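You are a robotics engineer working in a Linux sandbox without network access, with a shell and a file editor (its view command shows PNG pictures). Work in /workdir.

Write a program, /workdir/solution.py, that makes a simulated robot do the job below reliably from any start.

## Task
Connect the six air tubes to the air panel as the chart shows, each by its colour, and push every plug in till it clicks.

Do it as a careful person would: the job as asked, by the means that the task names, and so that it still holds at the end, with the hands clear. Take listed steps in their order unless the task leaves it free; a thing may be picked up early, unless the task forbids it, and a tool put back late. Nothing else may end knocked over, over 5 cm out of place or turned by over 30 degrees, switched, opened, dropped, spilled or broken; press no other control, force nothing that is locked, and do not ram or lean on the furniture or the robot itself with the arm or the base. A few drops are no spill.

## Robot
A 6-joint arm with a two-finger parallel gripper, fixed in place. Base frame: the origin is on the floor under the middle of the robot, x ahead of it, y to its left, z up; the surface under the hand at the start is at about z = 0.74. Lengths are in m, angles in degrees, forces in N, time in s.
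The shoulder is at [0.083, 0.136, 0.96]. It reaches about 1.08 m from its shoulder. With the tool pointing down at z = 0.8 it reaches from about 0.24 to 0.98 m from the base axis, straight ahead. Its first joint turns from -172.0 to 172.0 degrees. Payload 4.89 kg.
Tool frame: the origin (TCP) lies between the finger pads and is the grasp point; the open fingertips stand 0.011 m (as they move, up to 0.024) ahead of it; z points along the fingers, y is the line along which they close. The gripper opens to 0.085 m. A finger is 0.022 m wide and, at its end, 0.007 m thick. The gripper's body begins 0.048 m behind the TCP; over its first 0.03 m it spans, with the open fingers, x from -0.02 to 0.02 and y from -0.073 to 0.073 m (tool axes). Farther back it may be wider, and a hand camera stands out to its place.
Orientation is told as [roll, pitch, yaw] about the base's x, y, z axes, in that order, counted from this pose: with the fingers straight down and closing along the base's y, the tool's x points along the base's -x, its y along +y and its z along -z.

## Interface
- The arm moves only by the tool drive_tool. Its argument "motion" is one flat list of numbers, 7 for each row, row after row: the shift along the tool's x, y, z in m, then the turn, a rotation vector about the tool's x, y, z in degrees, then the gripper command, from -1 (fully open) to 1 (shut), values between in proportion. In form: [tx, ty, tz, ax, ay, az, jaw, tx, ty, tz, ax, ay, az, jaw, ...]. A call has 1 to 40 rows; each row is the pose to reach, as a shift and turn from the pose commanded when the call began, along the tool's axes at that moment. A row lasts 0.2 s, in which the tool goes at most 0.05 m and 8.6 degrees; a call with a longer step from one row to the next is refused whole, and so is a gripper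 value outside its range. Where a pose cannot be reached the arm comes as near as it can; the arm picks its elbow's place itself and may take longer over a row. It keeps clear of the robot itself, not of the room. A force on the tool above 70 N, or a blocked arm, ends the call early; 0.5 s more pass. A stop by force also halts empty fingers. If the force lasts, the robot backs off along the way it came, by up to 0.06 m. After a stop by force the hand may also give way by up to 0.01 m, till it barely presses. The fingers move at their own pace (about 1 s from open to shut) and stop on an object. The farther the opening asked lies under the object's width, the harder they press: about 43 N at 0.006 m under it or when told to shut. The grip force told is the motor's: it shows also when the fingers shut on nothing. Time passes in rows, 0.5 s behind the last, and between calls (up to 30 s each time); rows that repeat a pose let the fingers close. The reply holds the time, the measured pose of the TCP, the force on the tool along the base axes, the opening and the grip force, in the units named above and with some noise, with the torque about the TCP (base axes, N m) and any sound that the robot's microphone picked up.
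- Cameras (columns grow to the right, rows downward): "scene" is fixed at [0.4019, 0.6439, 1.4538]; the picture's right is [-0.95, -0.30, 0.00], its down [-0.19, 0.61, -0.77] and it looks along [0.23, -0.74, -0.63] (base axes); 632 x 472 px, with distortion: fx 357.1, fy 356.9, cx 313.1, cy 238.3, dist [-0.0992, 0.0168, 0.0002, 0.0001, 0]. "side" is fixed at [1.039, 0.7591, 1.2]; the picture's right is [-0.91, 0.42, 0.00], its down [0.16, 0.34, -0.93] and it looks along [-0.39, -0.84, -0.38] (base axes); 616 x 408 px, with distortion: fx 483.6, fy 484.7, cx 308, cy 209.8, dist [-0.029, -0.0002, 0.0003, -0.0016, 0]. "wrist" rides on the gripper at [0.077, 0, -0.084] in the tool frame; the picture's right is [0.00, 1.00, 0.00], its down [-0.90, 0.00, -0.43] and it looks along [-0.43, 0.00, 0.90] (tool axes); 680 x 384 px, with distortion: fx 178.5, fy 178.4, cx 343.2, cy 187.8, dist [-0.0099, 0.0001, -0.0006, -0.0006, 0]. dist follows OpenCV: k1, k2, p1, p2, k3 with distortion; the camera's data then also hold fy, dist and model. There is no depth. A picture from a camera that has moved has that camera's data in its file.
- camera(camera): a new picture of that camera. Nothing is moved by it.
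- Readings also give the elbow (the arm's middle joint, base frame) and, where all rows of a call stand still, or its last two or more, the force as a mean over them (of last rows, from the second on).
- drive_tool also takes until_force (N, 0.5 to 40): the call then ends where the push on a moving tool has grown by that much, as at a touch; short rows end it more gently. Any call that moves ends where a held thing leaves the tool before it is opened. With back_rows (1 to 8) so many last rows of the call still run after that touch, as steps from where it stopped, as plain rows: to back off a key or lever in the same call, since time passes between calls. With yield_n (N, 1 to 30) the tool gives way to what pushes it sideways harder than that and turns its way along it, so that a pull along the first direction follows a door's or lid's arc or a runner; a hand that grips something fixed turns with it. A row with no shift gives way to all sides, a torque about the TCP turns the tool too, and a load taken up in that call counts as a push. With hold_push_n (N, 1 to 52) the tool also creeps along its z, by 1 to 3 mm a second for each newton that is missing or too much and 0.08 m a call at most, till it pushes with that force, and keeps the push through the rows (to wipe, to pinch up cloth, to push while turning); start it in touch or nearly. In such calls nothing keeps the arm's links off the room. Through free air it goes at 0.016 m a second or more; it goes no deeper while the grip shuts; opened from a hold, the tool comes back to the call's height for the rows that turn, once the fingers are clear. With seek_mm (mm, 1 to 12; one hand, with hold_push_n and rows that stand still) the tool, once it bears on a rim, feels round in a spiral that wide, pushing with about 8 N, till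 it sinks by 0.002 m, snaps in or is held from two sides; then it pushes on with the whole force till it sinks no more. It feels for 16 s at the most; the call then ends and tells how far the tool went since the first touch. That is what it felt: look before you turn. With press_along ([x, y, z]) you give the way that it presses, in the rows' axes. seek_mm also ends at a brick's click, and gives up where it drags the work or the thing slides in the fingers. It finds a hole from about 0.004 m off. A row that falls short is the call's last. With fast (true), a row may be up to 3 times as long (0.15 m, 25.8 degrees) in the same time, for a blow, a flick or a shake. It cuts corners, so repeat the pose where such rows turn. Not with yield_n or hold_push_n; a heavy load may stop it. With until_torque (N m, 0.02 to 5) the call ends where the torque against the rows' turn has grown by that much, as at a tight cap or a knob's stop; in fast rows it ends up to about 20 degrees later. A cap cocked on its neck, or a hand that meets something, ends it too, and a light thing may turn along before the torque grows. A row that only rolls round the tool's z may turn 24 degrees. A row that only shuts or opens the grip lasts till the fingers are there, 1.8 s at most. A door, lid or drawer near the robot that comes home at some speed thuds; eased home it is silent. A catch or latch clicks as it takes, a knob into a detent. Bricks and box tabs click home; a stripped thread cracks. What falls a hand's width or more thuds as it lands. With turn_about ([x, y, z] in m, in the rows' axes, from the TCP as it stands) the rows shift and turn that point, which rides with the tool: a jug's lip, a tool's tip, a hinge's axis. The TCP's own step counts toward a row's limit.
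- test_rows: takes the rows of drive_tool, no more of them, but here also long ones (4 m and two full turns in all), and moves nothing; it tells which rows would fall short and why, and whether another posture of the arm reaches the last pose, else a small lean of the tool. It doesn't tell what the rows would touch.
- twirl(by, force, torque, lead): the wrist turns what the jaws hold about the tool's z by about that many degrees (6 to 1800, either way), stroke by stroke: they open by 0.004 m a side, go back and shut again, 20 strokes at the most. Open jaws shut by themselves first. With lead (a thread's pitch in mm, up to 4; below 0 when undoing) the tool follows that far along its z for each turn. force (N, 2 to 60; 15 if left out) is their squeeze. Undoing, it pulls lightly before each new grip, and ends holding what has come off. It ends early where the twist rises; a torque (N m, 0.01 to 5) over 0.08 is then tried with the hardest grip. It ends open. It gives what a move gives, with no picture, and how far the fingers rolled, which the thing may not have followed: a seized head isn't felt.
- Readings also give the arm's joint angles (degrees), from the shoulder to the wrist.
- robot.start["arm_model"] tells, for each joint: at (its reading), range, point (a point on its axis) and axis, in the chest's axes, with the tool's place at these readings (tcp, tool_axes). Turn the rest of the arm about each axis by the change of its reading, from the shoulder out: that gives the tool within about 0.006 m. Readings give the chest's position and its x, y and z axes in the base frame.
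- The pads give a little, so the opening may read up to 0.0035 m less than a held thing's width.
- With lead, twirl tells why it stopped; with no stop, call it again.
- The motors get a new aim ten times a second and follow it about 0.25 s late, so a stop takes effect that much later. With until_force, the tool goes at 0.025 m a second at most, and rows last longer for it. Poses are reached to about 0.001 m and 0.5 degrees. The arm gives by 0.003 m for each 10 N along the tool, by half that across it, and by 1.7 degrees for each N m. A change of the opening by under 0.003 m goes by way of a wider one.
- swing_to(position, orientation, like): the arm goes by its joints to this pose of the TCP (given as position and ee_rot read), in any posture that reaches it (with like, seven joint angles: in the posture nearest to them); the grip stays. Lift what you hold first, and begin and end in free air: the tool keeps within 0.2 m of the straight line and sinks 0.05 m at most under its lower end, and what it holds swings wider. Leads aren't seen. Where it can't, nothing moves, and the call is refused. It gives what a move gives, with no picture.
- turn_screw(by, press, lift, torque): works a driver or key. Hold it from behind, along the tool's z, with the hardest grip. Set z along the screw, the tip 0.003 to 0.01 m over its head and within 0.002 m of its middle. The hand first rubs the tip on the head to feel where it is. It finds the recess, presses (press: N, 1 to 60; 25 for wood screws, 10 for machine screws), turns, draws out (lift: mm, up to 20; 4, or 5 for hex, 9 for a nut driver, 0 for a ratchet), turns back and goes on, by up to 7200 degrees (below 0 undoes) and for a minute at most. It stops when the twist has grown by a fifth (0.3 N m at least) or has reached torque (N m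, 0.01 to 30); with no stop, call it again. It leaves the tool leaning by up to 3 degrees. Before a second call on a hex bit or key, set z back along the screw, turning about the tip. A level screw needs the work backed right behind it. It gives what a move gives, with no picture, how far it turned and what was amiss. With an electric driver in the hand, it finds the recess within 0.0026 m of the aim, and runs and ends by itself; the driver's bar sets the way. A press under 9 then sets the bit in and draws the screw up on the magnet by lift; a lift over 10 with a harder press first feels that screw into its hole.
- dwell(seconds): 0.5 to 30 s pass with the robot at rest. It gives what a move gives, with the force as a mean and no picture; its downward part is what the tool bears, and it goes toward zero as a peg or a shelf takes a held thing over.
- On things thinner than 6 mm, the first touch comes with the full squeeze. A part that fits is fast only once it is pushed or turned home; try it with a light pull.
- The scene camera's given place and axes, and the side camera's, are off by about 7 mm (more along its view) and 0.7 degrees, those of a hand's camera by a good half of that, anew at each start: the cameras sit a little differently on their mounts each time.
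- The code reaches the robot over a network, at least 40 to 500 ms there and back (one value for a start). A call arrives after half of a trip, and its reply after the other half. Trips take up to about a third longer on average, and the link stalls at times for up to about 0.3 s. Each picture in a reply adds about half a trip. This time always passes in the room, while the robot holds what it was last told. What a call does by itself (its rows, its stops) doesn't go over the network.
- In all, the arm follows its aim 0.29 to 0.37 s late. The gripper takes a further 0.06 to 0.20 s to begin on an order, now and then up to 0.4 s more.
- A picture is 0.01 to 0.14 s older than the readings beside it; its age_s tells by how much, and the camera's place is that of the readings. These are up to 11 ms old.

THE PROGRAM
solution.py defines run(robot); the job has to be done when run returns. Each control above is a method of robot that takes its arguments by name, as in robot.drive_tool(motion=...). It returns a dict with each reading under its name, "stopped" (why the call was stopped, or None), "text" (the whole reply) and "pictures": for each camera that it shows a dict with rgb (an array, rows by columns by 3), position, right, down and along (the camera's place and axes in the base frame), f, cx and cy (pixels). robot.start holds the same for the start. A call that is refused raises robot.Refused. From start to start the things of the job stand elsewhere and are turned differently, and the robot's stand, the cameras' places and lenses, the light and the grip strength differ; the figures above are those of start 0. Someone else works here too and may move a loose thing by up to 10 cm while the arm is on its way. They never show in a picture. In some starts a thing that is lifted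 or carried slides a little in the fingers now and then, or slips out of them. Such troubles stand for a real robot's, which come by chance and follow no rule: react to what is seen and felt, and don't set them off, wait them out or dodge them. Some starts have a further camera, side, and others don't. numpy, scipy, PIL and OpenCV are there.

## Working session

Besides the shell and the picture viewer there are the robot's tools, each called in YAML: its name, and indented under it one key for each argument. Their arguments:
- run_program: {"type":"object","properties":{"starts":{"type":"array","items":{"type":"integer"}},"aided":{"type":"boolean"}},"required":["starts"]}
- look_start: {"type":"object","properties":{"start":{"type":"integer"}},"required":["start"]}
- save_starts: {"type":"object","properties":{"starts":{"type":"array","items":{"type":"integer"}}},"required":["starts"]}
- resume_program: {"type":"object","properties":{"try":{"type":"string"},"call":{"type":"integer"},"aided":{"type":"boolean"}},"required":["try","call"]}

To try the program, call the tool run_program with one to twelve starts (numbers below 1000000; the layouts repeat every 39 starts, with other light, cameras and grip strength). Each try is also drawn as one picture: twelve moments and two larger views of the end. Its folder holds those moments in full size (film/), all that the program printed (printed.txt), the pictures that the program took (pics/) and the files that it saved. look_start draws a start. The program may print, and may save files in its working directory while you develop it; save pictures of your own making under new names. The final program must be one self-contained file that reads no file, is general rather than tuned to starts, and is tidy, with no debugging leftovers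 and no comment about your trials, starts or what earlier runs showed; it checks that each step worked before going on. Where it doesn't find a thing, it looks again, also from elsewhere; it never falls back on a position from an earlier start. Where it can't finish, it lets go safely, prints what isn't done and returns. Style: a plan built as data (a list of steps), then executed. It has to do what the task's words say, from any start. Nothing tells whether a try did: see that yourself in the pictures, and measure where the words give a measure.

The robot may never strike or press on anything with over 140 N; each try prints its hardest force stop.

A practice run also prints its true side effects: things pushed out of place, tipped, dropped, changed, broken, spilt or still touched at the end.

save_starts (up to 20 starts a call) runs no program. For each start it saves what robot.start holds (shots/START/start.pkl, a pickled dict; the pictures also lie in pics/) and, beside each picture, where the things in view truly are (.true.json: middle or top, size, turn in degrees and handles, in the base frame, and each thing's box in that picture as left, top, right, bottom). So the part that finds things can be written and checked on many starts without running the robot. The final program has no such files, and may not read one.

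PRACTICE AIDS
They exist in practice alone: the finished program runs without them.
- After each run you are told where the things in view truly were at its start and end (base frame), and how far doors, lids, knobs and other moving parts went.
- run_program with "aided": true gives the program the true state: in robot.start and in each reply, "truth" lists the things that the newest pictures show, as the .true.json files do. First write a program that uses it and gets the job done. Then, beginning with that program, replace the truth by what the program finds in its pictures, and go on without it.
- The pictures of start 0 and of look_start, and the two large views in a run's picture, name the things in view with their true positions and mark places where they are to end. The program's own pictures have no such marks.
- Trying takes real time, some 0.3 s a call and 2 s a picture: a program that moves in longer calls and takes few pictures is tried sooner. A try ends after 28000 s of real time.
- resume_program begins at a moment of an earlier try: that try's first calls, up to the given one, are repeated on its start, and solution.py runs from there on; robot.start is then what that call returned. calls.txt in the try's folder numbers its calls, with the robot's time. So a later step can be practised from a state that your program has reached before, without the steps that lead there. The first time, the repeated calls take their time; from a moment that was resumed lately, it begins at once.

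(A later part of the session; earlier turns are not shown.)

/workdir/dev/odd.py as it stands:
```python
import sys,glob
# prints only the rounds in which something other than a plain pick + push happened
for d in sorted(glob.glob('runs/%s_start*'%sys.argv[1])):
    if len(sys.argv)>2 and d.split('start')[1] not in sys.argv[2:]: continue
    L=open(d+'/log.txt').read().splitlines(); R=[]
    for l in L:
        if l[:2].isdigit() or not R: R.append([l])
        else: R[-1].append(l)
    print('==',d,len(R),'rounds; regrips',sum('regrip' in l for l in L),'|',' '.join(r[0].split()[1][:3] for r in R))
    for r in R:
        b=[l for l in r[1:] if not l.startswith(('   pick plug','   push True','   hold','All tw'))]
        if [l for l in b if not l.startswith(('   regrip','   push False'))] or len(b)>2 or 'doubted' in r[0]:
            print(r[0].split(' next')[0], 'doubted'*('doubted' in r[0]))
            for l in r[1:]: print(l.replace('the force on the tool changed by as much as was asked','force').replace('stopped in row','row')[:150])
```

run_program:
  starts: [366,364,377,351,355,356,360,370]

```text
start 366: the program ran to its end; ended at 1530 s after 669 calls; force stops 0; side effects: none; picture: runs/043_start366/film.png
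truly, at the start (base frame, m): black air tube middle [0.569, 0.048, 0.743]; black plug middle [0.736, 0.192, 0.747], turned -49.0 degrees; black plug middle [0.403, -0.099, 0.747], turned 131.0 degrees; blue air tube middle [0.683, -0.095, 0.748]; blue plug middle [0.821, 0.071, 0.747], turned 142.0 degrees; blue plug middle [0.516, -0.229, 0.747], turned -59.0 degrees; white air tube middle [0.639, -0.158, 0.764]; white plug middle [0.79, -0.087, 0.799], turned 114.0 degrees; white plug middle [0.503, -0.258, 0.748], turned -52.0 degrees; red air tube middle [0.703, 0.059, 0.747]; red plug middle [0.856, 0.037, 0.747], turned -94.0 degrees; red plug middle [0.55, 0.087, 0.747], turned 111.0 degrees; green air tube middle [0.638, -0.015, 0.743]; green plug middle [0.806, 0.123, 0.747], turned -54.0 degrees; green plug middle [0.472, -0.156, 0.747], turned -53.0 degrees; yellow air tube middle [0.533, -0.065, 0.743]
truly, at the end (base frame, m): black air tube middle [0.758, 0.074, 0.761]; black plug middle [0.905, 0.071, 0.776], turned 24.0 degrees; black plug middle [0.755, -0.079, 0.776], turned -141.0 degrees; blue air tube middle [0.705, 0.02, 0.772]; blue plug middle [0.85, 0.016, 0.776], turned 47.0 degrees; blue plug middle [0.705, -0.129, 0.776], turned 45.0 degrees; white air tube middle [0.705, -0.003, 0.774]; white plug middle [0.73, -0.104, 0.776], turned -135.0 degrees; white plug middle [0.811, -0.023, 0.776], turned -135.0 degrees; red air tube middle [0.541, -0.176, 0.768]; red plug middle [0.631, -0.203, 0.775], turned -133.0 degrees; red plug middle [0.574, -0.26, 0.776], turned -139.0 degrees; green air tube middle [0.537, -0.148, 0.768]; green plug middle [0.536, -0.299, 0.776], turned 101.0 degrees; green plug middle [0.68, -0.154, 0.776],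 turned -60.0 degrees; yellow air tube middle [0.486, -0.19, 0.764]
All twelve plugs clicked in. rounds 15 1624 s

start 364: the program ran to its end; ended at 1235 s after 588 calls; force stops 0; side effects: none; picture: runs/043_start364/film.png
truly, at the start (base frame, m): black air tube middle [0.788, 0.0, 0.743]; black plug middle [0.958, 0.142, 0.747], turned -46.0 degrees; black plug middle [0.617, -0.141, 0.747], turned 131.0 degrees; blue air tube middle [0.724, -0.145, 0.749]; blue plug middle [0.888, -0.016, 0.748], turned -77.0 degrees; blue plug middle [0.613, -0.328, 0.747], turned 157.0 degrees; white air tube middle [0.745, -0.278, 0.744]; white plug middle [0.868, -0.157, 0.747], turned 139.0 degrees; white plug middle [0.622, -0.4, 0.747], turned -57.0 degrees; red air tube middle [0.852, -0.1, 0.744]; red plug middle [0.961, 0.01, 0.747], turned 138.0 degrees; red plug middle [0.742, -0.209, 0.747], turned -46.0 degrees; green air tube middle [0.764, -0.043, 0.75]; green plug middle [0.948, 0.055, 0.747], turned -50.0 degrees; green plug middle [0.566, -0.042, 0.723], turned 85.0 degrees; yellow air tube middle [0.622, -0.179, 0.745]
truly, at the end (base frame, m): black air tube middle [0.898, 0.003, 0.769]; black plug middle [1.046, 0.0, 0.776], turned 48.0 degrees; black plug middle [0.896, -0.15, 0.776], turned 42.0 degrees; blue air tube middle [0.841, -0.056, 0.766]; blue plug middle [0.991, -0.055, 0.776], turned -139.0 degrees; blue plug middle [0.847, -0.2, 0.776], turned -121.0 degrees; white air tube middle [0.852, -0.067, 0.767]; white plug middle [0.871, -0.175, 0.776], turned 49.0 degrees; white plug middle [0.953, -0.093, 0.776], turned 41.0 degrees; red air tube middle [0.682, -0.246, 0.77]; red plug middle [0.716,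 -0.331, 0.776], turned 41.0 degrees; red plug middle [0.773, -0.273, 0.776], turned 51.0 degrees; green air tube middle [0.68, -0.218, 0.765]; green plug middle [0.677, -0.369, 0.776], turned 46.0 degrees; green plug middle [0.822, -0.224, 0.776], turned -136.0 degrees; yellow air tube middle [0.628, -0.26, 0.767]
All twelve plugs clicked in. rounds 13 1394 s

start 377: the program ran to its end; ended at 1578 s after 711 calls; force stops 0; side effects: none; picture: runs/043_start377/film.png
truly, at the start (base frame, m): black air tube middle [0.748, -0.021, 0.749]; black plug middle [0.845, 0.177, 0.747], turned 158.0 degrees; black plug middle [0.649, -0.218, 0.749], turned -20.0 degrees; blue air tube middle [0.778, -0.101, 0.743]; blue plug middle [0.928, 0.056, 0.747], turned -45.0 degrees; blue plug middle [0.627, -0.258, 0.747], turned -48.0 degrees; white air tube middle [0.677, -0.161, 0.744]; white plug middle [0.786, -0.027, 0.747], turned 144.0 degrees; white plug middle [0.565, -0.293, 0.747], turned -44.0 degrees; red air tube middle [0.847, 0.012, 0.747]; red plug middle [0.917, 0.15, 0.747], turned 152.0 degrees; red plug middle [0.779, -0.127, 0.748], turned -51.0 degrees; green air tube middle [0.71, -0.087, 0.748]; green plug middle [0.825, 0.096, 0.747], turned -33.0 degrees; green plug middle [0.581, -0.259, 0.747], turned 137.0 degrees; yellow air tube middle [0.573, -0.061, 0.743]
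truly, at the end (base frame, m): black air tube middle [0.827, 0.073, 0.772]; black plug middle [0.826, -0.079, 0.776], turned 43.0 degrees; black plug middle [0.976, 0.071, 0.776], turned 43.0 degrees; blue air tube middle [0.777, 0.022, 0.766]; blue plug middle [0.776, -0.129, 0.776], turned 45.0 degrees; blue plug middle [0.921, 0.016, 0.776], turned 45.0 degrees; white air tube middle [0.781, 0.004, 0.768]; white plug middle [0.801, -0.104, 0.776], turned -122.0 degrees; white plug middle [0.882, -0.022, 0.776], turned -144.0 degrees; red air tube middle [0.616, -0.172, 0.769]; red plug middle [0.645, -0.26, 0.776], turned 41.0 degrees; red plug middle [0.702, -0.202, 0.776], turned 47.0 degrees; green air tube middle [0.603, -0.153, 0.773]; green plug middle [0.751, -0.154, 0.776], turned 45.0 degrees; green plug middle [0.606, -0.298, 0.776], turned 45.0 degrees; yellow air tube middle [0.558, -0.189, 0.764]
All twelve plugs clicked in. rounds 16 1642 s

start 351: the program ran to its end; ended at 1434 s after 704 calls; force stops 0; side effects: none; picture: runs/043_start351/film.png
truly, at the start (base frame, m): black air tube middle [0.683, 0.093, 0.743]; black plug middle [0.844, 0.246, 0.747], turned -52.0 degrees; black plug middle [0.523, -0.059, 0.747], turned 135.0 degrees; blue air tube middle [0.724, -0.091, 0.744]; blue plug middle [0.904, 0.029, 0.747], turned -53.0 degrees; blue plug middle [0.532, -0.193, 0.747], turned 121.0 degrees; white air tube middle [0.661, -0.25, 0.776]; white plug middle [0.83, -0.246, 0.805], turned 87.0 degrees; white plug middle [0.496, -0.286, 0.748], turned -76.0 degrees; red air tube middle [0.766, -0.069, 0.748]; red plug middle [0.851, 0.06, 0.747], turned 147.0 degrees; red plug middle [0.691, -0.205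, 0.747], turned -29.0 degrees; green air tube middle [0.799, 0.04, 0.743]; green plug middle [0.951, 0.195, 0.747], turned -46.0 degrees; green plug middle [0.647, -0.116, 0.747], turned -48.0 degrees; yellow air tube middle [0.639, -0.048, 0.743]
truly, at the end (base frame, m): black air tube middle [0.828, 0.075, 0.772]; black plug middle [0.825, -0.079, 0.776], turned 46.0 degrees; black plug middle [0.975, 0.071, 0.776], turned 31.0 degrees; blue air tube middle [0.771, 0.016, 0.765]; blue plug middle [0.776, -0.129, 0.776], turned 46.0 degrees; blue plug middle [0.921, 0.016, 0.776], turned -151.0 degrees; white air tube middle [0.779, 0.0, 0.77]; white plug middle [0.882, -0.023, 0.776], turned 45.0 degrees; white plug middle [0.801, -0.104, 0.776], turned 46.0 degrees; red air tube middle [0.618, -0.169, 0.775]; red plug middle [0.701, -0.202, 0.775], turned 46.0 degrees; red plug middle [0.645, -0.26, 0.776], turned 45.0 degrees; green air tube middle [0.607, -0.148, 0.768]; green plug middle [0.751, -0.154, 0.776], turned -144.0 degrees; green plug middle [0.606, -0.299, 0.776], turned -128.0 degrees; yellow air tube middle [0.558, -0.191, 0.758]
All twelve plugs clicked in. rounds 17 1614 s

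start 355: the program ran to its end; ended at 1264 s after 563 calls; force stops 0; side effects: none; picture: runs/043_start355/film.png
truly, at the start (base frame, m): black air tube middle [0.515, -0.143, 0.743]; black plug middle [0.669, 0.016, 0.747], turned -50.0 degrees; black plug middle [0.361, -0.302, 0.747], turned 137.0 degrees; blue air tube middle [0.562, -0.249, 0.743]; blue plug middle [0.716, -0.095, 0.747], turned -46.0 degrees; blue plug middle [0.409, -0.403, 0.747], turned -47.0 degrees; white air tube middle [0.629, -0.312, 0.751]; white plug middle [0.752, -0.191, 0.747], turned 128.0 degrees; white plug middle [0.506, -0.433, 0.747], turned -46.0 degrees; red air tube middle [0.687, -0.175, 0.744]; red plug middle [0.789, -0.059, 0.747], turned 141.0 degrees; red plug middle [0.584, -0.291, 0.747], turned -43.0 degrees; green air tube middle [0.742, -0.19, 0.754]; green plug middle [0.877, -0.021, 0.747], turned 139.0 degrees; green plug middle [0.631, -0.366, 0.802], turned -18.0 degrees; yellow air tube middle [0.585, -0.128, 0.743]
truly, at the end (base frame, m): black air tube middle [0.757, -0.068, 0.767]; black plug middle [0.755, -0.221, 0.776], turned 55.0 degrees; black plug middle [0.905, -0.071, 0.776], turned 46.0 degrees; blue air tube middle [0.7, -0.125, 0.772]; blue plug middle [0.705, -0.27, 0.776], turned 51.0 degrees; blue plug middle [0.85, -0.126, 0.776], turned -125.0 degrees; white air tube middle [0.705, -0.143, 0.772]; white plug middle [0.811, -0.164, 0.776], turned -135.0 degrees; white plug middle [0.73, -0.246, 0.776], turned -134.0 degrees; red air tube middle [0.541, -0.318, 0.771]; red plug middle [0.631, -0.344, 0.776], turned -138.0 degrees; red plug middle [0.574, -0.401, 0.776], turned 46.0 degrees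; green air tube middle [0.537, -0.291, 0.763]; green plug middle [0.681, -0.295, 0.776], turned 45.0 degrees; green plug middle [0.536, -0.44, 0.776], turned 45.0 degrees; yellow air tube middle [0.487, -0.331, 0.764]
All twelve plugs clicked in. rounds 12 1405 s

start 356: the program ran to its end; ended at 1546 s after 691 calls; force stops 0; side effects: none; picture: runs/043_start356/film.png
truly, at the start (base frame, m): black air tube middle [0.585, 0.121, 0.743]; black plug middle [0.753, 0.266, 0.747], turned -54.0 degrees; black plug middle [0.418, -0.024, 0.747], turned 132.0 degrees; blue air tube middle [0.594, -0.141, 0.78]; blue plug middle [0.807, -0.125, 0.805], turned 88.0 degrees; blue plug middle [0.39, -0.202, 0.748], turned -71.0 degrees; white air tube middle [0.726, -0.13, 0.795]; white plug middle [0.885, -0.138, 0.759], turned -34.0 degrees; white plug middle [0.567, -0.108, 0.752], turned 38.0 degrees; red air tube middle [0.707, -0.01, 0.744]; red plug middle [0.803, 0.112, 0.747], turned -55.0 degrees; red plug middle [0.615, -0.134, 0.747], turned -37.0 degrees; green air tube middle [0.732, 0.133, 0.743]; green plug middle [0.907, 0.262, 0.747], turned 128.0 degrees; green plug middle [0.546, 0.021, 0.747], turned -63.0 degrees; yellow air tube middle [0.507, -0.067, 0.746]
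truly, at the end (base frame, m): black air tube middle [0.756, 0.144, 0.772]; black plug middle [0.905, 0.141, 0.776], turned 106.0 degrees; black plug middle [0.755, -0.009, 0.776], turned -130.0 degrees; blue air tube middle [0.701, 0.087, 0.767]; blue plug middle [0.705, -0.058, 0.776], turned -135.0 degrees; blue plug middle [0.85, 0.086, 0.776], turned -134.0 degrees; white air tube middle [0.705, 0.068, 0.771]; white plug middle [0.811, 0.048, 0.776], turned 46.0 degrees; white plug middle [0.729, -0.034, 0.775], turned 44.0 degrees; red air tube middle [0.541, -0.106, 0.77]; red plug middle [0.631, -0.132, 0.776], turned 42.0 degrees; red plug middle [0.574, -0.189, 0.776], turned 46.0 degrees; green air tube middle [0.531, -0.083, 0.774]; green plug middle [0.536, -0.228, 0.776], turned -135.0 degrees; green plug middle [0.681, -0.083, 0.776], turned -134.0 degrees; yellow air tube middle [0.491, -0.113, 0.766]
All twelve plugs clicked in. rounds 16 1686 s

start 360: the program ran to its end; ended at 1473 s after 554 calls; force stops 0; side effects: none; picture: runs/043_start360/film.png
truly, at the start (base frame, m): black air tube middle [0.666, 0.133, 0.743]; black plug middle [0.836, 0.274, 0.747], turned -56.0 degrees; black plug middle [0.495, -0.008, 0.747], turned 131.0 degrees; blue air tube middle [0.664, -0.043, 0.748]; blue plug middle [0.824, 0.105, 0.747], turned -47.0 degrees; blue plug middle [0.496, -0.181, 0.747], turned 130.0 degrees; white air tube middle [0.598, -0.166, 0.744]; white plug middle [0.748, -0.081, 0.747], turned 123.0 degrees; white plug middle [0.45, -0.254, 0.747], turned 125.0 degrees; red air tube middle [0.781, 0.006, 0.744]; red plug middle [0.898, 0.109, 0.747], turned 129.0 degrees; red plug middle [0.673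, -0.104, 0.747], turned -42.0 degrees; green air tube middle [0.702, -0.006, 0.752]; green plug middle [0.791, 0.191, 0.747], turned 152.0 degrees; green plug middle [0.643, -0.208, 0.795], turned 72.0 degrees; yellow air tube middle [0.517, -0.085, 0.743]
truly, at the end (base frame, m): black air tube middle [0.792, 0.109, 0.769]; black plug middle [0.94, 0.106, 0.776], turned 164.0 degrees; black plug middle [0.79, -0.044, 0.776], turned -151.0 degrees; blue air tube middle [0.741, 0.056, 0.775]; blue plug middle [0.886, 0.051, 0.776], turned -136.0 degrees; blue plug middle [0.741, -0.094, 0.776], turned -146.0 degrees; white air tube middle [0.746, 0.038, 0.767]; white plug middle [0.846, 0.013, 0.776], turned 43.0 degrees; white plug middle [0.765, -0.069, 0.776], turned 50.0 degrees; red air tube middle [0.576, -0.14, 0.77]; red plug middle [0.61, -0.224, 0.776], turned 43.0 degrees; red plug middle [0.666, -0.167, 0.776], turned 46.0 degrees; green air tube middle [0.573, -0.112, 0.764]; green plug middle [0.571, -0.263, 0.776], turned 61.0 degrees; green plug middle [0.716, -0.118, 0.776], turned -153.0 degrees; yellow air tube middle [0.522, -0.153, 0.767]
All twelve plugs clicked in. rounds 12 1416 s

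start 370: the program ran to its end; ended at 1185 s after 562 calls; force stops 0; side effects: none; picture: runs/043_start370/film.png
truly, at the start (base frame, m): black air tube middle [0.604, 0.01, 0.743]; black plug middle [0.752, 0.175, 0.747], turned -47.0 degrees; black plug middle [0.456, -0.155, 0.747], turned 139.0 degrees; blue air tube middle [0.63, -0.177, 0.743]; blue plug middle [0.799, -0.04, 0.747], turned 131.0 degrees; blue plug middle [0.456, -0.307, 0.747], turned -54.0 degrees; white air tube middle [0.587, -0.296, 0.744]; white plug middle [0.708, -0.174, 0.747], turned 139.0 degrees; white plug middle [0.465, -0.419, 0.747], turned 145.0 degrees; red air tube middle [0.731, -0.094, 0.746]; red plug middle [0.83, 0.025, 0.747], turned 140.0 degrees; red plug middle [0.64, -0.22, 0.747], turned -37.0 degrees; green air tube middle [0.684, -0.087, 0.751]; green plug middle [0.787, 0.104, 0.747], turned 150.0 degrees; green plug middle [0.606, -0.289, 0.748], turned -19.0 degrees; yellow air tube middle [0.548, -0.139, 0.743]
truly, at the end (base frame, m): black air tube middle [0.757, 0.003, 0.765]; black plug middle [0.905, 0.0, 0.776], turned 40.0 degrees; black plug middle [0.755, -0.15, 0.776], turned 46.0 degrees; blue air tube middle [0.7, -0.055, 0.771]; blue plug middle [0.85, -0.055, 0.776], turned -139.0 degrees; blue plug middle [0.705, -0.2, 0.776], turned -130.0 degrees; white air tube middle [0.711, -0.068, 0.765]; white plug middle [0.811, -0.094, 0.776], turned 42.0 degrees; white plug middle [0.73, -0.175, 0.776], turned 46.0 degrees; red air tube middle [0.542, -0.247, 0.77]; red plug middle [0.631, -0.274, 0.776], turned 42.0 degrees; red plug middle [0.574, -0.331, 0.776], turned 46.0 degrees; green air tube middle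 [0.535, -0.222, 0.766]; green plug middle [0.68, -0.225, 0.776], turned 45.0 degrees; green plug middle [0.536, -0.369, 0.776], turned 45.0 degrees; yellow air tube middle [0.486, -0.26, 0.767]
All twelve plugs clicked in. rounds 12 1298 s
```

View /workdir/runs/043_start366/film.png

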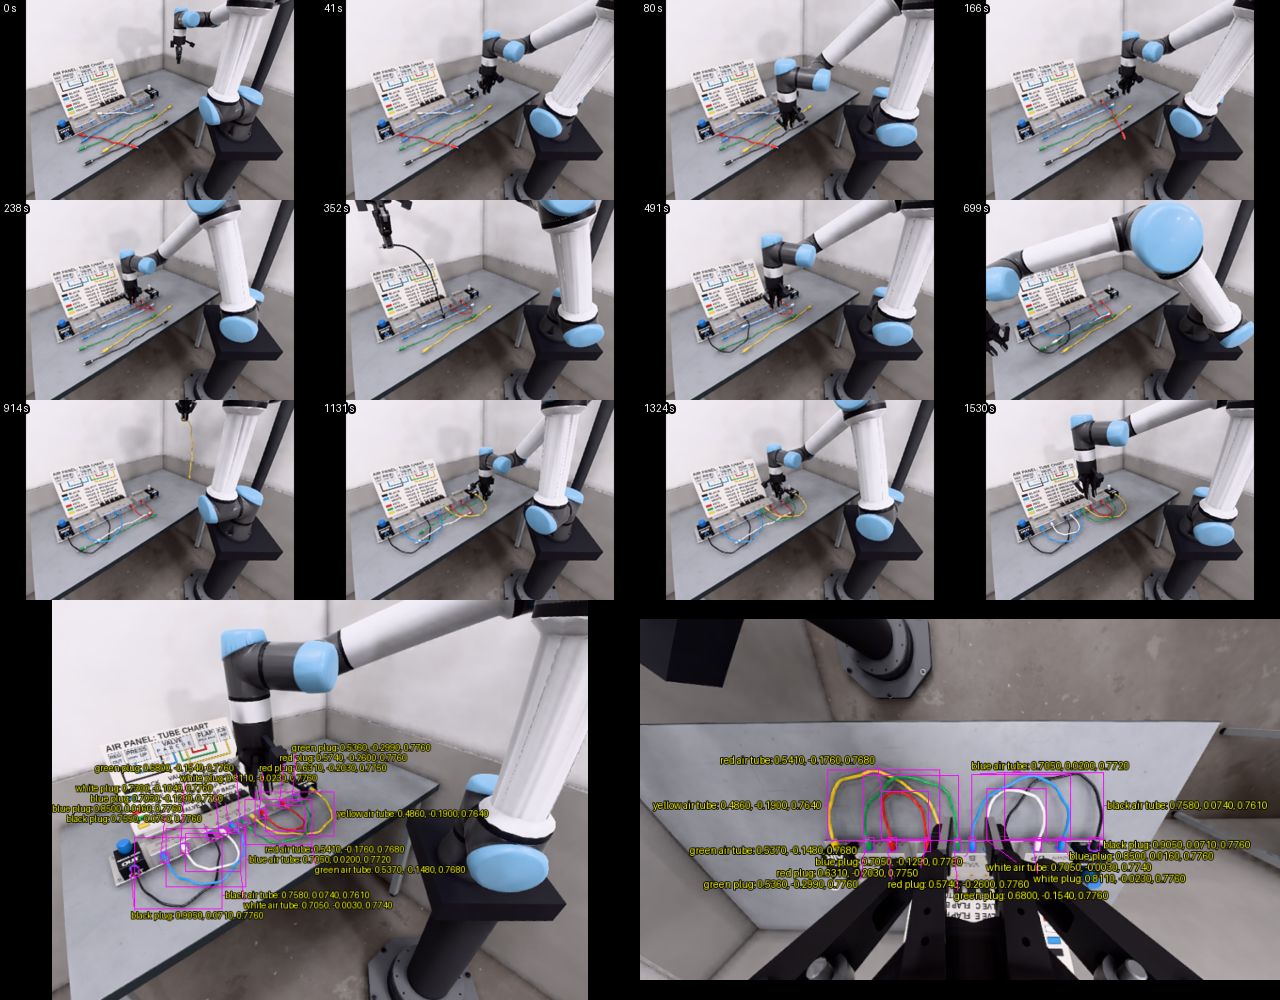

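```bash
cd /workdir; cp dev/p1.py dev/p1_043.py; cp dev/p2.py dev/p2_043.py; cp dev/p3.py dev/p3_043.py; sed -n 275,420p dev/p3.py; python3 dev/odd.py 043 | head -60
```

```text
    """Grips the plug that stands in this port squarely by its sleeve."""
    plug = Piece(colour, panel.point(PORTS[port], front, PORT_HEIGHT), panel.inward, 1.0)
    grasp = Grasp(0.0, plug, SLEEVE_GRIP, None, None, 0.019, np.array(SLEEVE_GRIP.hold), 0, 0, 0)
    angles = level_angles(arm, panel, grasp, (PORTS[port], SEATED - 0.004, PORT_HEIGHT), 0)
    if angles is None:
        raise Trouble(f"{port} is out of reach")
    arm.grip(grasp.opening)
    arm.move(plug.centre - tool_axes(angles) @ grasp.hold, angles, step=0.003, until_force=SNAG_FORCE, rest=2)
    arm.grip(0.0)
    check_held(arm, grasp)
    return grasp


def insert(arm, panel, grasp, port):
    """Pushes the held plug into the port; one that sticks half way is gripped anew, in line with the bore."""
    left = PORTS[port]
    for off in (0.0, 0.004, -0.004):
        angles = level_angles(arm, panel, grasp, (left, SEATED - 0.004, PORT_HEIGHT), 0)
        if angles is None:
            raise Trouble(f"{port} is out of reach")
        position = panel.point(left, TIP_END + 0.009, PORT_HEIGHT + off) - tool_axes(angles) @ grasp.hold
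        arm.move(position, angles, step=0.005, until_force=SNAG_FORCE, rest=2)
        if np.linalg.norm(arm.position - position) > 0.005:
            raise Trouble(f"the way to {port} is barred")
        arm.move(position, angles, rest=2)
        check_held(arm, grasp)
        if push(arm, panel):
            return
        check_held(arm, grasp)
        front = held_place(arm, panel, grasp)[1]
        if SEATED - 0.006 < front < TIP_END - 0.004:
            grasp = take_at_port(arm, panel, grasp.piece.colour, port, max(front, SEATED))
            if push(arm, panel):
                return
        arm.shift(-0.02 * panel.inward, step=0.005)
    raise Trouble(f"the plug doesn't click into {port}")


def holds_fast(arm, panel):
    """Whether the held plug stays in its port under a light pull."""
    start = arm.position
    arm.shift(-0.005 * panel.inward, step=0.0005, until_force=5)
    fast = "force" in arm.stopped
    arm.move(start, step=0.002, until_force=SNAG_FORCE)
    return fast


# ---------------------------------------------------------------- the job

# One plug to put in. `side` is 1 for the left port of its tube and -1 for the right one.
Step = namedtuple("Step", "colour port side")
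# The short tubes spring straight, and the wrist can only bend them to the left from there.
# The long ones start at the left, so that their tails lie where the table is widest.
FIRST_SIDE = {"black": 1, "blue": 1, "green": 1, "yellow": 1, "red": -1, "white": -1}
MOST_TRIES, MOST_TRIES_PER_TUBE = 55, 14
PARTING_COST, RELAY_COST, FAILURE_COST, CROWDED = 7.0, 12.0, 10.0, 14.0
SURVEY_SHIFTS = (0.0, 0.04, -0.04, 0.02, -0.02)  # after so many failed tries in a row
SHORT = 0.38  # a tube up to this length springs about straight out of its first port


def tail_left(colour, side):
    """Where along the panel a tube's free plug comes to lie when the other is in the port at this side."""
    return PORTS[CHART[colour][side < 0]] - side * (tube_length(colour) - 0.105)


def can_take(arm, panel, left, front, turn):
    """Whether the tool comes straight down on a plug that lies on the table here."""
    return arm.reaches(panel.point(left, front, 0.025), np.array([0, 0, panel.yaw + turn]))


def tube_steps(arm, panel, colour):
    """A tube's two steps; it starts at the right if its tail would otherwise lie too near the robot."""
    side = FIRST_SIDE[colour]
    if side > 0 and not all(can_take(arm, panel, tail_left(colour, side) - 0.02, front, -90) for front in (0.07, 0.22)):
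        side = -1
    return [Step(colour, CHART[colour][s < 0], s) for s in (side, -side)]


def first_lay(scene, step):
    """Where and at what turn the held plug is once its tube is laid down. A short tube is laid as it
    will spring, so that it sweeps nothing off the table; a long one in a clear lane along the panel."""
    length, port, side = tube_length(step.colour), PORTS[step.port], step.side
    if length < SHORT:
        return np.array([port + 0.04 * side, 0.085]), side * np.degrees(np.arccos(0.245 / length))
    tails = [(tail_left(step.colour, side), lane) for lane in (0.088, 0.07, 0.105, 0.055, 0.12, 0.135)]
    slant = np.degrees((0.14 - tails[clearest(scene, step.colour, tails)][1]) / (length - 0.03))
    return np.array([port + 0.05 * side, 0.14]), side * (90 + slant)


class Job:
    """What is done so far, and the ways to do the next step."""

    def __init__(self, arm, panel):
        self.arm, self.panel = arm, panel
        self.steps = {colour: tube_steps(arm, panel, colour) for colour in COLOURS}
        self.done, self.doubted, self.pulled, self.failures = set(), set(), set(), []
        self.tries, self.relays = dict.fromkeys(COLOURS, 0), dict.fromkeys(COLOURS, 0)
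        self.hooks = {}  # for a begun tube that runs under a loop: how far from its port that is
        self.checked, self.held, self.troubles = len(arm.sounds), None, 0

    def open_steps(self, colour):
        return [step for step in self.steps[colour] if step not in self.done]

    def is_loose(self, colour):
        return len(self.open_steps(colour)) == 2

    def root(self, step):
        """The port of this step's tube at its other end."""
        return self.panel.port(CHART[step.colour][step.side > 0])

    def review(self, scene):
        """Marks for a check by touch the plugs that aren't seen in their ports (all, if one was heard
        to come out and none is missed) and those that stand in a port without a click."""
        shown = {step: scene.in_port(step.colour, step.port) for steps in self.steps.values() for step in steps}
        missed = {step for step in self.done if shown[step] < 0.5}
        if self.arm.heard("pop", self.checked):
            self.doubted |= missed or self.done
        self.checked = len(self.arm.sounds)
        self.doubted |= missed - self.pulled
        self.done -= self.doubted
        self.doubted |= {step for step in shown if step not in self.done and shown[step] > 0.8}

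    def ways(self, scene, step):
        """Ways that bring this step on, the best first: to take a plug, to free it, or to lay the tube anew."""
        found = []
        for plug in scene.plugs(step.colour)[:3]:
            doubt = 50 * max(0, 0.85 - plug.fit) + 30 * (step.colour in self.hooks) + self.hindrance(scene, plug)
            grasp = plan_grasp(self.arm, scene, plug, SLEEVE_GRIP, self.turns(plug, step))
            if grasp:
                found.append(grasp._replace(cost=min(grasp.cost, CROWDED) + self.failed_at(plug) + doubt))
            if grasp is None or grasp.cost + self.failed_at(plug) > PARTING_COST:
                found += [way._replace(cost=way.cost + doubt) for way in self.partings(scene, plug)]
        if min([way.cost for way in found], default=np.inf) > RELAY_COST:
            found += [way._replace(cost=way.cost + self.hindrance(scene, way.piece)) for way in self.tube_ways(scene, step)]
        return sorted(found, key=lambda way: way.cost)

    def partings(self, scene, plug):
        """Ways to part this plug from one that lies tight against it; only a loose tube stays where it is drawn."""
        near = [other for colour in COLOURS if colour != plug.colour and self.open_steps(colour)
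                for other in scene.plugs(colour) if np.linalg.norm(other.centre - plug.centre) < 0.032]
        draws = [plan_draw(self.arm, scene, piece) for piece in near + [plug]
                 if near and piece.fit > 0.75 and self.is_loose(piece.colour)]
        return [way._replace(piece=plug, cost=PARTING_COST + 3 * self.relays[plug.colour] + way.cost)
                for way in sorted(filter(None, draws), key=lambda way: way.cost)]

    def hindrance(self, scene, piece):
== runs/043_start351 17 rounds; regrips 0 | whi whi red red blu blu blu blu blu blu bla bla yel yel gre gre gre
11 blue VALVE B call 250 
   pick plug [-115.1  159.1    7.3] fit 1.01 turn -79 pitch 2.4 cost 6.0 rp [14.  0.] open 18.5 [-5.   0.  20.7]
     ! call 261 ['pick', 'pick'] row 11: force; t | heard None F [-1.6  0.4  2.2] [-111.3  164.9   31.3]
VALVE B: the fingers don't get round the blue tube
13 blue VALVE B call 284 
   pick TUBE [-78.8 165.5   6.3] fit 1.00 turn -78 pitch -2.7 cost 12.2 rp [ 0.  -2.7] open 20.0 [ 0.   0.  18.1]
   hold [-0.1  0.  19.9] width 5.4
     ! call 290 ['set_down'] row 8: force; th | heard None F [ 0.1 -1.2  1.3] [-77.9  91.4  46. ]
   set down [-78.1  91.4  26.2]
14 blue VALVE B call 313 
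   pick TUBE [-45.2 126.   31.2] fit 1.00 turn -62 pitch 8.6 cost 14.6 rp [0.  8.6] open 20.0 [ 0.  0. 14.]
   hold [-0.1  0.  14.9] width 4.6
   set down [ 25.3 157.3  11.1]
     ! call 323 ['sight_from', 'look_from']  | heard thud F [-0.5 -0.1 -0.1] [-20.5 200.2 184.4]
15 blue VALVE B call 342 
   pick plug [-89.3 225.6   8.8] fit 0.95 turn -94 pitch -2.5 cost 8.5 rp [-18.   -2.5] open 22.0 [-5.   0.  21.2]
     ! call 355 ['connect', 'carry'] row 17: the held thing left the tool; the commanded pose is now  | heard None F [ 0.8 -0.7 -0.5] [-15.1 114.8  96
VALVE B: the fingers, 0 mm apart, don't hold the blue tube as meant
29 green FLAP BACK call 633 
   pick TUBE [-45.7 243.   16.6] fit 1.00 turn -173 pitch 18.7 cost 11.0 rp [  0.  -18.7] open 20.0 [ 0.  0. 14.]
   hold [-1.1  0.  15.6] width 5.2
   set down [-162.8  147.     9.5]
== runs/043_start355 12 rounds; regrips 2 | gre gre whi whi bla bla blu blu yel yel red red
== runs/043_start356 16 rounds; regrips 4 | whi blu blu whi whi yel yel yel red red bla bla bla bla gre gre
01 white VALVE A call 40 
   pick plug [-115.1   72.9   13.2] fit 0.92 turn -142 pitch 27.1 cost 0.4 rp [ 0.  27.1] open 22.0 [-5.   0.  17.5]
     ! call 53 ['lift_out', 'carry'] row 16: force; t | heard None F [ 6.5 -0.9 -1.7] [-166.3  105.9  151.5]
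VALVE A: the white tube is caught
     ! call 55 ['set_down'] row 15: force; t | heard None F [-1.   0.2  0. ] [-84.   71.8  26.1]
   set down [-87.3  76.    7.7]
13 yellow VALVE D call 300 
   pick TUBE [ 20.8 157.3   9.7] fit 1.00 turn 87 pitch -0.6 cost 12.2 rp [ 0.  -0.6] open 20.0 [ 0.   0.  14.3]
   hold [-0.6  0.  15.6] width 5.6
     ! call 306 ['set_down'] row 10: force; t | heard None F [-0.8 -0.6  2.6] [ 11.8 112.5  31.2]
   set down [ 12.5 112.3  15.7]
22 black VALVE P call 502 
   pick TUBE [ 31.1 100.4  35. ] fit 1.00 turn -86 pitch -6.2 cost 11.2 rp [ 0.  -6.2] open 14.0 [ 0.  0. 14.]
   hold [ 0.7  0.  14.6] width 5.4
     ! call 508 ['set_down'] row 10: force; t | heard None F [-0.5  0.3  2. ] [111.  157.3  30.2]
   set down [111.7 157.2  15.7]
23 black VALVE P call 531 
   pick TUBE [250.  256.   11.8] fit 1.00 turn -175 pitch 23.5 cost 14.0 rp [  0.  -23.5] open 20.0 [ 0.   0.  15.9]
   hold [-0.9  0.  17.4] width 5.1
     ! call 538 ['set_down'] row 11: force; t | heard None F [ 0.4 -0.2  0.4] [137.9 153.8  29.9]
   set down [138.7 153.7  12.6]
== runs/043_start360 12 rounds; regrips 2 | whi whi gre gre bla bla red red blu blu yel yel
== runs/043_start364 13 rounds; regrips 1 | gre gre gre whi whi yel yel red red blu blu bla bla
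03 green FLAP BACK call 84 
     ! call 95 ['lay_anew', 'rake'] row 18: force; t | heard None F [-0.6  0.6  0.6] [-357.2  160.5   37.4]
     ! call 98 ['rake'] row 2: the held thing left the tool; the commanded pose is now t | heard None F [ 0.  -0.2  0. ] [-415.9  150.3   48.5]
   RAKE [-356.7  160.6   23.6] to [-416.   151.4   23.6] cost 8.7
== runs/043_start366 15 rounds; regrips 3 | red red bla bla whi blu blu blu yel yel gre gre whi whi whi
09 white VALVE A call 224 
   pick plug [-225.7   58.5    7.4] fit 1.02 turn -86 pitch -1.1 cost 4.0 rp [-10.   0.] open 18.5 [-1.   0.  19.7]
     ! call 235 ['pick', 'pick'] row 12: force; t | heard None F [-0.1 -0.3  0.8] [-224.9   53.5   30. ]
VALVE A: the fingers don't get round the white tube
13 blue VALVE B call 303 
     ! call 314 ['lay_anew', 'rake'] row 19: force; t | heard None F [ 0.5 -0.8  1.3] [-137.5  122.8   37.7]
   RAKE [-137.1  123.7   23.6] to [-196.7  124.3   23.6] cost 8.1
```

```bash
cd /workdir; cat dev/p1.py
```

```text
"""Connects the six air tubes to the air panel as its chart shows."""
from collections import namedtuple
from contextlib import suppress
from functools import cached_property
from itertools import product

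import cv2
import numpy as np
from scipy.optimize import least_squares
from scipy.sparse.csgraph import connected_components
from scipy.spatial import cKDTree
from scipy.spatial.transform import Rotation

# The panel: each port's place along the row, to the left of its middle as one faces it (m).
PORTS = {
    "REGULATOR OUT": 0.3, "PRESS DOWN": 0.2225, "PRESS UP": 0.1675,
    "VALVE P": 0.0875, "VALVE A": 0.0525, "VALVE B": 0.0175,
    "VALVE C": -0.0175, "VALVE D": -0.0525, "VALVE E": -0.0875,
    "FLAP FOLD": -0.1675, "FLAP BACK": -0.2225, "EJECTOR AIR": -0.3,
}
# The chart: each tube's left and right port.
CHART = {
    "black": ("REGULATOR OUT", "VALVE P"),
    "blue": ("PRESS DOWN", "VALVE B"),
    "white": ("PRESS UP", "VALVE A"),
    "red": ("VALVE E", "FLAP FOLD"),
    "green": ("VALVE C", "FLAP BACK"),
    "yellow": ("VALVE D", "EJECTOR AIR"),
}
ROW = np.array(list(PORTS.values()))
TABLE_Z = 0.74
TABLE_DEPTH = 0.273  # from the panel's face to the table's edge
TABLE_ENDS = (-0.75, 0.48)  # to the left of the panel's middle
PORT_HEIGHT = 0.035
RING_RADII = (0.005, 0.010)

UP = np.array([0.0, 0.0, 1.0])
TOOL_DOWN = np.diag([-1.0, 1.0, -1.0])
FULL_OPENING = 0.085
BODY_X = 0.28  # with the tool less far ahead than this, the arm may meet the robot's body


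class Trouble(Exception):
    """A step did not work."""


class Caught(Trouble):
    """The carried tube doesn't come along."""


# ---------------------------------------------------------------- geometry

def unit(v):
    return v / np.linalg.norm(v, axis=-1, keepdims=True)


def heading(yaw):
    return np.array([np.cos(np.radians(yaw)), np.sin(np.radians(yaw)), 0.0])


def yaw_of(v):
    return np.degrees(np.arctan2(v[1], v[0]))


def wrap(angle, about=0.0):
    return (angle - about + 180.0) % 360.0 - 180.0 + about


def tool_axes(angles):
    return Rotation.from_euler("xyz", angles, degrees=True).as_matrix() @ TOOL_DOWN


def handier(point):
    """The point shifted a little, on its level, towards where the arm moves most freely."""
    hub = 0.55 * heading(np.clip(yaw_of(point), -55, 55)) + point[2] * UP
    return point + 0.02 * (hub - point) / max(np.linalg.norm(hub - point), 0.02)


class Panel:
    """The panel's frame: `middle` of the row of ports, `inward` through its face, `left` along it."""

    def __init__(self, middle, yaw):
        self.middle, self.yaw = np.array(middle, float), yaw
        self.inward, self.left = heading(yaw), heading(yaw + 90)
        self.table_z = self.middle[2] - PORT_HEIGHT

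    def point(self, left, front, height):
        """The point so far to the left, in front of the face and over the table."""
        left, front, height = (np.asarray(v, float)[..., None] for v in (left, front, height))
        return self.middle + left * self.left - front * self.inward + (height - PORT_HEIGHT) * UP

    def local(self, point):
        d = np.asarray(point) - self.middle
        return np.stack([d @ self.left, -d @ self.inward, d[..., 2] + PORT_HEIGHT], -1)

    def port(self, name):
        return self.point(PORTS[name], 0.0, PORT_HEIGHT)

    def overhang(self, points):
        """How far the outermost of these points lies beyond the table's edges."""
        left, front, _ = self.local(points).T
        return np.max([TABLE_ENDS[0] - left, left - TABLE_ENDS[1], front - TABLE_DEPTH], initial=0.0)


class View:
    """A picture and its camera; `mount` corrects the camera's given place and axes."""

    def __init__(self, picture, mount=np.zeros(6)):
        self.picture, self.rgb = picture, picture["rgb"]
        a, _, b = np.linalg.svd(np.array([picture[k] for k in ("right", "down", "along")], float).T)
        self.origin = np.array(picture["position"], float) + a @ b @ mount[:3]
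        self.axes = a @ b @ Rotation.from_rotvec(mount[3:]).as_matrix()
        self.focal = np.array([picture["f"], picture.get("fy", picture["f"])])
        self.centre = np.array([picture["cx"], picture["cy"]])
        self.dist = np.array(picture.get("dist", np.zeros(5)), float)

    def project(self, points):
        """Pixels of points; those behind or far beside the camera land outside the picture."""
        kind = np.asarray(points).dtype
        q = (points - self.origin.astype(kind)) @ self.axes.astype(kind)
        depth = np.maximum(q[..., 2], 1e-3)
        x, y = q[..., 0] / depth, q[..., 1] / depth
        k1, k2, p1, p2, k3 = self.dist.astype(kind)
        r = np.minimum(x * x + y * y, 5.5)
        gain = 1 + r * (k1 + r * (k2 + r * k3))
        u = x * gain + 2 * p1 * x * y + p2 * r + 2 * p2 * np.minimum(x * x, r)
        v = y * gain + 2 * p2 * x * y + p1 * r + 2 * p1 * np.minimum(y * y, r)
        return np.stack([u, v], -1) * self.focal.astype(kind) + self.centre.astype(kind)

    def rays(self, pixels):
        flat = (np.reshape(pixels, (-1, 1, 2)).astype(float) - self.centre) / self.focal
        flat = cv2.undistortPoints(flat, np.eye(3), self.dist).reshape(-1, 2)
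        return unit(np.c_[flat, np.ones(len(flat))] @ self.axes.T)

    def sample(self, image, points, outside=0.0):
        """The image's values where a 2-D array of points is seen."""
        pixels = np.clip(self.project(points), -99, 9999).astype(np.float32)
        return cv2.remap(image, pixels[..., 0], pixels[..., 1], cv2.INTER_LINEAR,
                         borderMode=cv2.BORDER_CONSTANT, borderValue=(outside,) * 4)

    def pick(self, image, points):
        """The image's pixels in which a list of points is seen; 0 outside the picture."""
        column, row = np.rint(np.clip(self.project(points), -1, 9999)).astype(np.int32).T
        inside = (column >= 0) & (column < image.shape[1]) & (row >= 0) & (row < image.shape[0])
        values = np.zeros((len(points),) + image.shape[2:], image.dtype)
        values[inside] = image[row[inside], column[inside]]
        return values


# ---------------------------------------------------------------- the arm

class Arm:
    """Moves the tool. Poses are a position and [roll, pitch, yaw], with the yaw counted on past 180."""

    def __init__(self, robot):
        self.robot, self.model = robot, robot.start["arm_model"]
        self.opening = FULL_OPENING
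        self.mount = np.zeros(6)
        self.angles = np.zeros(3)
        self.sounds, self.tested = [], {}
        self.read(robot.start)
        self.chest = np.array(robot.start["chest position"])
        self.chest_axes = np.array(robot.start["chest axes"]).T

    def read(self, reply):
        self.stopped = reply.get("stopped") or "out of reach" * ("out of reach" in reply["text"])
        self.sounds.append(str(reply.get("heard") or ""))
        self.position = np.array(reply["position"], float)
        self.angles = wrap(np.array(reply["ee_rot"], float), self.angles)
        self.axes = tool_axes(self.angles)
        self.force = np.array(reply.get("mean force", reply["force"]), float)
        self.width = reply["grip_width"]

    def heard(self, sound, since=0):
        """How many calls since that mark (a length of `sounds`) brought this sound."""
        return sum(sound in text for text in self.sounds[since:])

    def rows(self, poses, origin, axes):
        """The poses as rows of a call that begins with the tool at `origin`, with these axes."""
        jaw, rows = np.clip(1 - 2 * self.opening / FULL_OPENING, -1, 1), []
        for position, angles in poses:
            turn = Rotation.from_matrix(axes.T @ tool_axes(angles)).as_rotvec(degrees=True)
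            rows += [*(position - origin) @ axes, *turn, jaw]
        return [float(v) for v in rows]

    def reaches(self, position, angles):
        """Whether the arm can take this pose."""
        if not self.joints_allow(position, angles):
            return False
        if position[0] > BODY_X:
            return True
        key = (*np.rint(position / 0.008), *np.rint(np.divide(angles, 5)))
        if key not in self.tested:
            way = [(self.position + share * (position - self.position), self.angles + share * (angles - self.angles))
                   for share in (0.25, 0.5, 0.75, 1)]
            reply = self.robot.test_rows(motion=self.rows(way, self.position, self.axes))
            self.tested[key] = "fall short" not in reply["text"]
        return self.tested[key]

    def joints_allow(self, position, angles):
        """Whether the joints take this pose with room to spare (inverse kinematics on the arm's model)."""
        model = self.model
        target = (position - self.chest) @ self.chest_axes
        goal = self.chest_axes.T @ tool_axes(angles)
        axes, points, rest = (np.array(model[k], float) for k in ("axis", "point", "at"))
        low, high = np.array(model["range"], float).T
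        spare = np.where(high > low, 4.0, 0.0)
        spare[3] = 16.0
        joints = np.array([yaw_of(target) - 12, 35.0, 0.0, 80.0, 115.0, 90.0, 0.0])
        joints[6] = joints[0] - angles[2]
        for _ in range(25):
            turn, shift, lines = np.eye(3), np.zeros(3), []
            steps = Rotation.from_rotvec(axes * np.radians(joints - rest)[:, None]).as_matrix()
            for axis, point, step in zip(axes, points, steps):
                lines.append((turn @ axis, turn @ point + shift))
                turn, shift = turn @ step, shift + turn @ (point - step @ point)
            tcp = turn @ model["tcp"] + shift
            twist = Rotation.from_matrix(goal @ (turn @ np.transpose(model["tool_axes"])).T).as_rotvec()
            error = np.r_[target - tcp, 0.3 * twist]
            if np.linalg.norm(error) < 5e-4:
                return True
            spin, through = np.array(lines).transpose(1, 0, 2)
            jacobian = np.c_[np.cross(spin, tcp - through), 0.3 * spin].T
            change = np.linalg.solve(jacobian.T @ jacobian + 1e-4 * np.eye(7), jacobian.T @ error)
            joints = np.clip(joints + np.clip(np.degrees(change), -20, 20), low + spare, high - spare)
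        return False

    def drive(self, poses, **options):
        """Runs one row for each pose, in as many calls as that takes; False if it was stopped."""
        origin, axes = self.position, self.axes
        for first in range(0, len(poses), 40):
            part = poses[first:first + 40]
            try:
                reply = self.robot.drive_tool(motion=self.rows(part, origin, axes), **options)
            except self.robot.Refused as refusal:
                raise Trouble(f"a move was refused: {refusal}") from refusal
            origin, self.angles = part[-1][0], np.array(part[-1][1], float)
            axes = tool_axes(self.angles)
            self.read(reply)
            if self.stopped:
                return False
        return True

    def follow(self, waypoints, step=0.04, turn=7.5, rest=1, **options):
        """Goes through the waypoints in straight lines and stays `rest` rows at the last."""
        poses = [(self.position, self.angles)]
        for position, angles in waypoints:
            start, begin = poses[-1]
            swing = np.asarray(angles) - begin
            degrees = np.hypot(swing[1], abs(swing[0]) + abs(swing[2]))
            count = max(1, int(np.ceil(max(np.linalg.norm(position - start) / step, degrees / turn))))
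            poses += [(start + (position - start) * k / count, begin + swing * k / count)
                      for k in range(1, count + 1)]
        return self.drive(poses[1:] + poses[-1:] * rest, **options)

    def move(self, position, angles=None, **options):
        return self.follow([(position, self.angles if angles is None else angles)], **options)

    def shift(self, by, **options):
        return self.move(self.position + by, **options)

    def grip(self, opening):
        self.opening = opening
        self.drive([(self.position, self.angles)])

    def look(self):
        reply = self.robot.camera(camera="wrist")
        self.sounds.append(str(reply.get("heard") or ""))
        return View(reply["pictures"]["wrist"], self.mount)

    def within_reach(self, position, angles):
        """This place, or the nearest on its level at which the arm can hold the tool at these angles."""
        place = position
        for _ in range(20):
            if self.reaches(place, angles):
                return place
            place = handier(place)
        return position

    def look_from(self, position, angles):
        self.move(self.within_reach(position, angles), angles, rest=2)
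        return self.look()


# ---------------------------------------------------------------- finding the panel

def balanced(rgb):
    """The picture without its colour cast; most of the room is grey."""
    image = rgb.astype(np.float32)
    pixels = image[::4, ::4].reshape(-1, 3)
    grey = np.median(pixels[(pixels.min(1) > 40) & (pixels.max(1) < 250)], axis=0)
    return image * (grey.mean() / grey).astype(np.float32)


def blueness(rgb):
    image = balanced(rgb)
    return np.clip(image[..., 2] - image[..., 0], 0, None)


def floor_plan(middle, half, cell, z):
    """A square of points at height z."""
    y, x = np.meshgrid(*[np.arange(-half, half, cell)] * 2, indexing="ij")
    return np.stack([middle[0] + x, middle[1] + y, np.full_like(x, z)], -1)


def guess_panel(views):
    """A rough panel from where the pictures agree on the red, green and yellow tubes before it."""
    grid = floor_plan((0.3, 0.0), 1.0, 0.004, TABLE_Z + 0.005)
    votes = np.zeros(grid.shape[:2] + (3,))
    for view in views:
        r, g, b = np.moveaxis(balanced(view.rgb), -1, 0)
        tints = np.stack([r - np.maximum(g, b), g - np.maximum(r, b), np.minimum(r, g) - b], -1)
        strong = (tints > np.array([0.4, 0.2, 0.3]) * (np.maximum(r, g) + 25)[..., None]).astype(np.float32)
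        votes += cv2.dilate(view.sample(strong, grid), np.ones((7, 7))) > 0.3
    votes[np.hypot(grid[..., 0], grid[..., 1]) > 1.15] = 0
    weight = (votes >= max(1, min(2, votes.max()))).sum(-1).astype(np.float32)
    if weight.sum() < 50:
        return None
    crowd = cv2.GaussianBlur(weight, (0, 0), 25)
    peak = grid[np.unravel_index(crowd.argmax(), crowd.shape)]
    points = grid[(weight > 0) & (np.linalg.norm(grid - peak, axis=-1) < 0.35)]
    middle = points.mean(0)
    across = np.r_[np.linalg.eigh(np.cov(points[:, :2].T))[1][:, 0], 0.0]
    across *= np.sign(across @ middle)
    return Panel(np.r_[middle[:2], TABLE_Z + PORT_HEIGHT] + 0.11 * across, yaw_of(across))


def match_panel(view, guess):
    """The panel whose row of blue rings fits the picture best, and how many rings are seen there."""
    cell, blue = 0.003, blueness(view.rgb)
    front, left = np.meshgrid(np.arange(-0.3, 0.3, cell), np.arange(-0.6, 0.6, cell), indexing="ij")
    best = (-1.0, None)
    for yaw in guess.yaw + np.arange(-60, 60.1, 1.0):
        frame = Panel(guess.middle, yaw)
        plan = cv2.blur(view.sample(blue, frame.point(left, front, PORT_HEIGHT)), (3, 3))
        spots = np.clip((plan - np.maximum(np.roll(plan, 6, 1), np.roll(plan, -6, 1))) / 15, 0, 1)
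        score = cv2.blur(sum(np.roll(spots, -round(u / cell), 1) for u in ROW), (2, 2), anchor=(0, 0))
        at = np.unravel_index(score.argmax(), score.shape)
        if score[at] > best[0]:
            best = (score[at], Panel(frame.point(left[at] + cell / 2, front[at] + cell / 2, PORT_HEIGHT), yaw))
    return best[1], best[0]


def find_rings(view, panel, reach):
    """(port number, pixel) of each whole ring that is seen within `reach` of where it should be."""
    cell, blue, found = 0.0005, blueness(view.rgb), []
    radius = cell * np.hypot(*np.mgrid[-27:28, -27:28])
    pattern = cv2.GaussianBlur(((radius > RING_RADII[0]) & (radius < RING_RADII[1])).astype(np.float32), (0, 0), 2)
    span = round(reach / cell)
    up, left = cell * np.mgrid[-27 - span:28 + span, -27 - span:28 + span]
    for number, u in enumerate(ROW):
        ray = panel.point(u, 0, PORT_HEIGHT) - view.origin
        if ray @ panel.inward < 0.33 * np.linalg.norm(ray):
            continue
        patch = view.sample(blue, panel.point(u + left, 0, PORT_HEIGHT + up))
        match = cv2.matchTemplate(patch, pattern, cv2.TM_CCOEFF_NORMED)
        i, j = np.unravel_index(match.argmax(), match.shape)
        if match[i, j] < 0.72 or patch.max() < 15 or not (0 < i < 2 * span and 0 < j < 2 * span):
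            continue
        di, dj = ((a - c) / (2 * (a - 2 * b + c)) for a, b, c in (match[i - 1:i + 2, j], match[i, j - 1:j + 2]))
        centre = panel.point(u + (j + dj - span) * cell, 0, PORT_HEIGHT + (i + di - span) * cell)
        found.append((number, view.project(centre)))
    return found


def fit_panel(pictures, panel, mount, reach):
    """Fits the panel and the hand camera's mount to the rings; also gives each ring's error in pixels."""
    rings = [find_rings(View(picture, mount), panel, reach) for picture in pictures]
    seen = [(picture, *map(np.array, zip(*found))) for picture, found in zip(pictures, rings) if found]
    if not seen:
        raise Trouble("no ports are seen")
    usual = np.r_[np.zeros(6), TABLE_Z + PORT_HEIGHT]
    spread = np.array([0.006, 0.006, 0.008, 0.01, 0.01, 0.01, 0.01])

    def errors(x):
        ports = Panel(x[6:9], x[9]).point(ROW, 0, PORT_HEIGHT)
        pixels = [(View(picture, x[:6]).project(ports[numbers]) - at).ravel() for picture, numbers, at in seen]
        return np.concatenate(pixels + [0.2 * (np.r_[x[:6], x[8]] - usual) / spread])

    fit = least_squares(errors, np.r_[mount, panel.middle, panel.yaw], loss="soft_l1", f_scale=0.3,
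                        x_scale=[1e-3] * 9 + [0.1])
    return Panel(fit.x[6:9], fit.x[9]), fit.x[:6], np.hypot(*fit.fun[:-7].reshape(-1, 2).T)


def sightings(arm, views):
    """Looks from one place after another and yields the panel, to a centimetre, whenever it is seen."""
    high = max(arm.position[2], TABLE_Z + 0.34)
    bearings = [0, -45, 45, -90, 90]
    places = [(0, 0.22, 0), (0.12, 0.25, -20), (-0.12, 0.25, 20), (0, 0.3, 45), (0, 0.3, -45)]
    while bearings and places:
        guess = guess_panel(views)
        if guess is None:
            bearing = bearings.pop(0)
            views.append(arm.look_from(0.5 * heading(bearing) + high * UP, (0, 0, bearing)))
            continue
        left, front, turn = places.pop(0)
        spot, angles = guess.point(left, front, 0.2), (0, -5, guess.yaw + turn)
        arm.move(np.r_[spot[:2], max(arm.position[2], spot[2])], angles, rest=0)
        views.append(arm.look_from(spot, angles))
        panel, rings = match_panel(views[-1], guess)
        if rings >= 6.5:
            panel, rings = match_panel(arm.look_from(panel.point(0, 0.14, 0.14), (0, -30, panel.yaw)), panel)
            if rings >= 9.0:
                yield panel


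def calibrate(arm, panel):
    """Measures the panel and the hand camera's mount together, from views at many angles."""
    # left, front, height, roll, pitch, turn
    stations = [(0.0, 0.13, 0.13, 0, -30, 0), (0.17, 0.1, 0.13, 15, -20, 35), (0.2, 0.09, 0.12, 0, 0, -30),
                (0.05, 0.15, 0.13, 0, 0, -80), (-0.2, 0.1, 0.13, -15, -20, -35), (-0.2, 0.09, 0.12, 0, 0, 30),
                (-0.05, 0.15, 0.13, 0, 0, 80)]
    pictures, mount = [], np.zeros(6)
    for extra in (0.0, 0.03, -0.03):
        for left, front, height, roll, pitch, turn in stations:
            view = arm.look_from(panel.point(left + extra, front, height), (roll, pitch, panel.yaw + turn))
            pictures.append(view.picture)
            panel, mount, errors = fit_panel(pictures, panel, mount, 0.016)
        for reach in (0.006, 0.003):
            panel, mount, errors = fit_panel(pictures, panel, mount, reach)
        if (errors < 0.6).sum() >= 28 and np.median(errors) < 0.4:
            return panel, mount
    raise Trouble("the ports can't be measured")


def find_panel(arm, views):
    """The measured panel; the arm's camera is calibrated on the way."""
    for sighting in sightings(arm, views):
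        with suppress(Trouble):
            panel, arm.mount = calibrate(arm, sighting)
            return panel
    raise Trouble("the panel's ports are not found")
```

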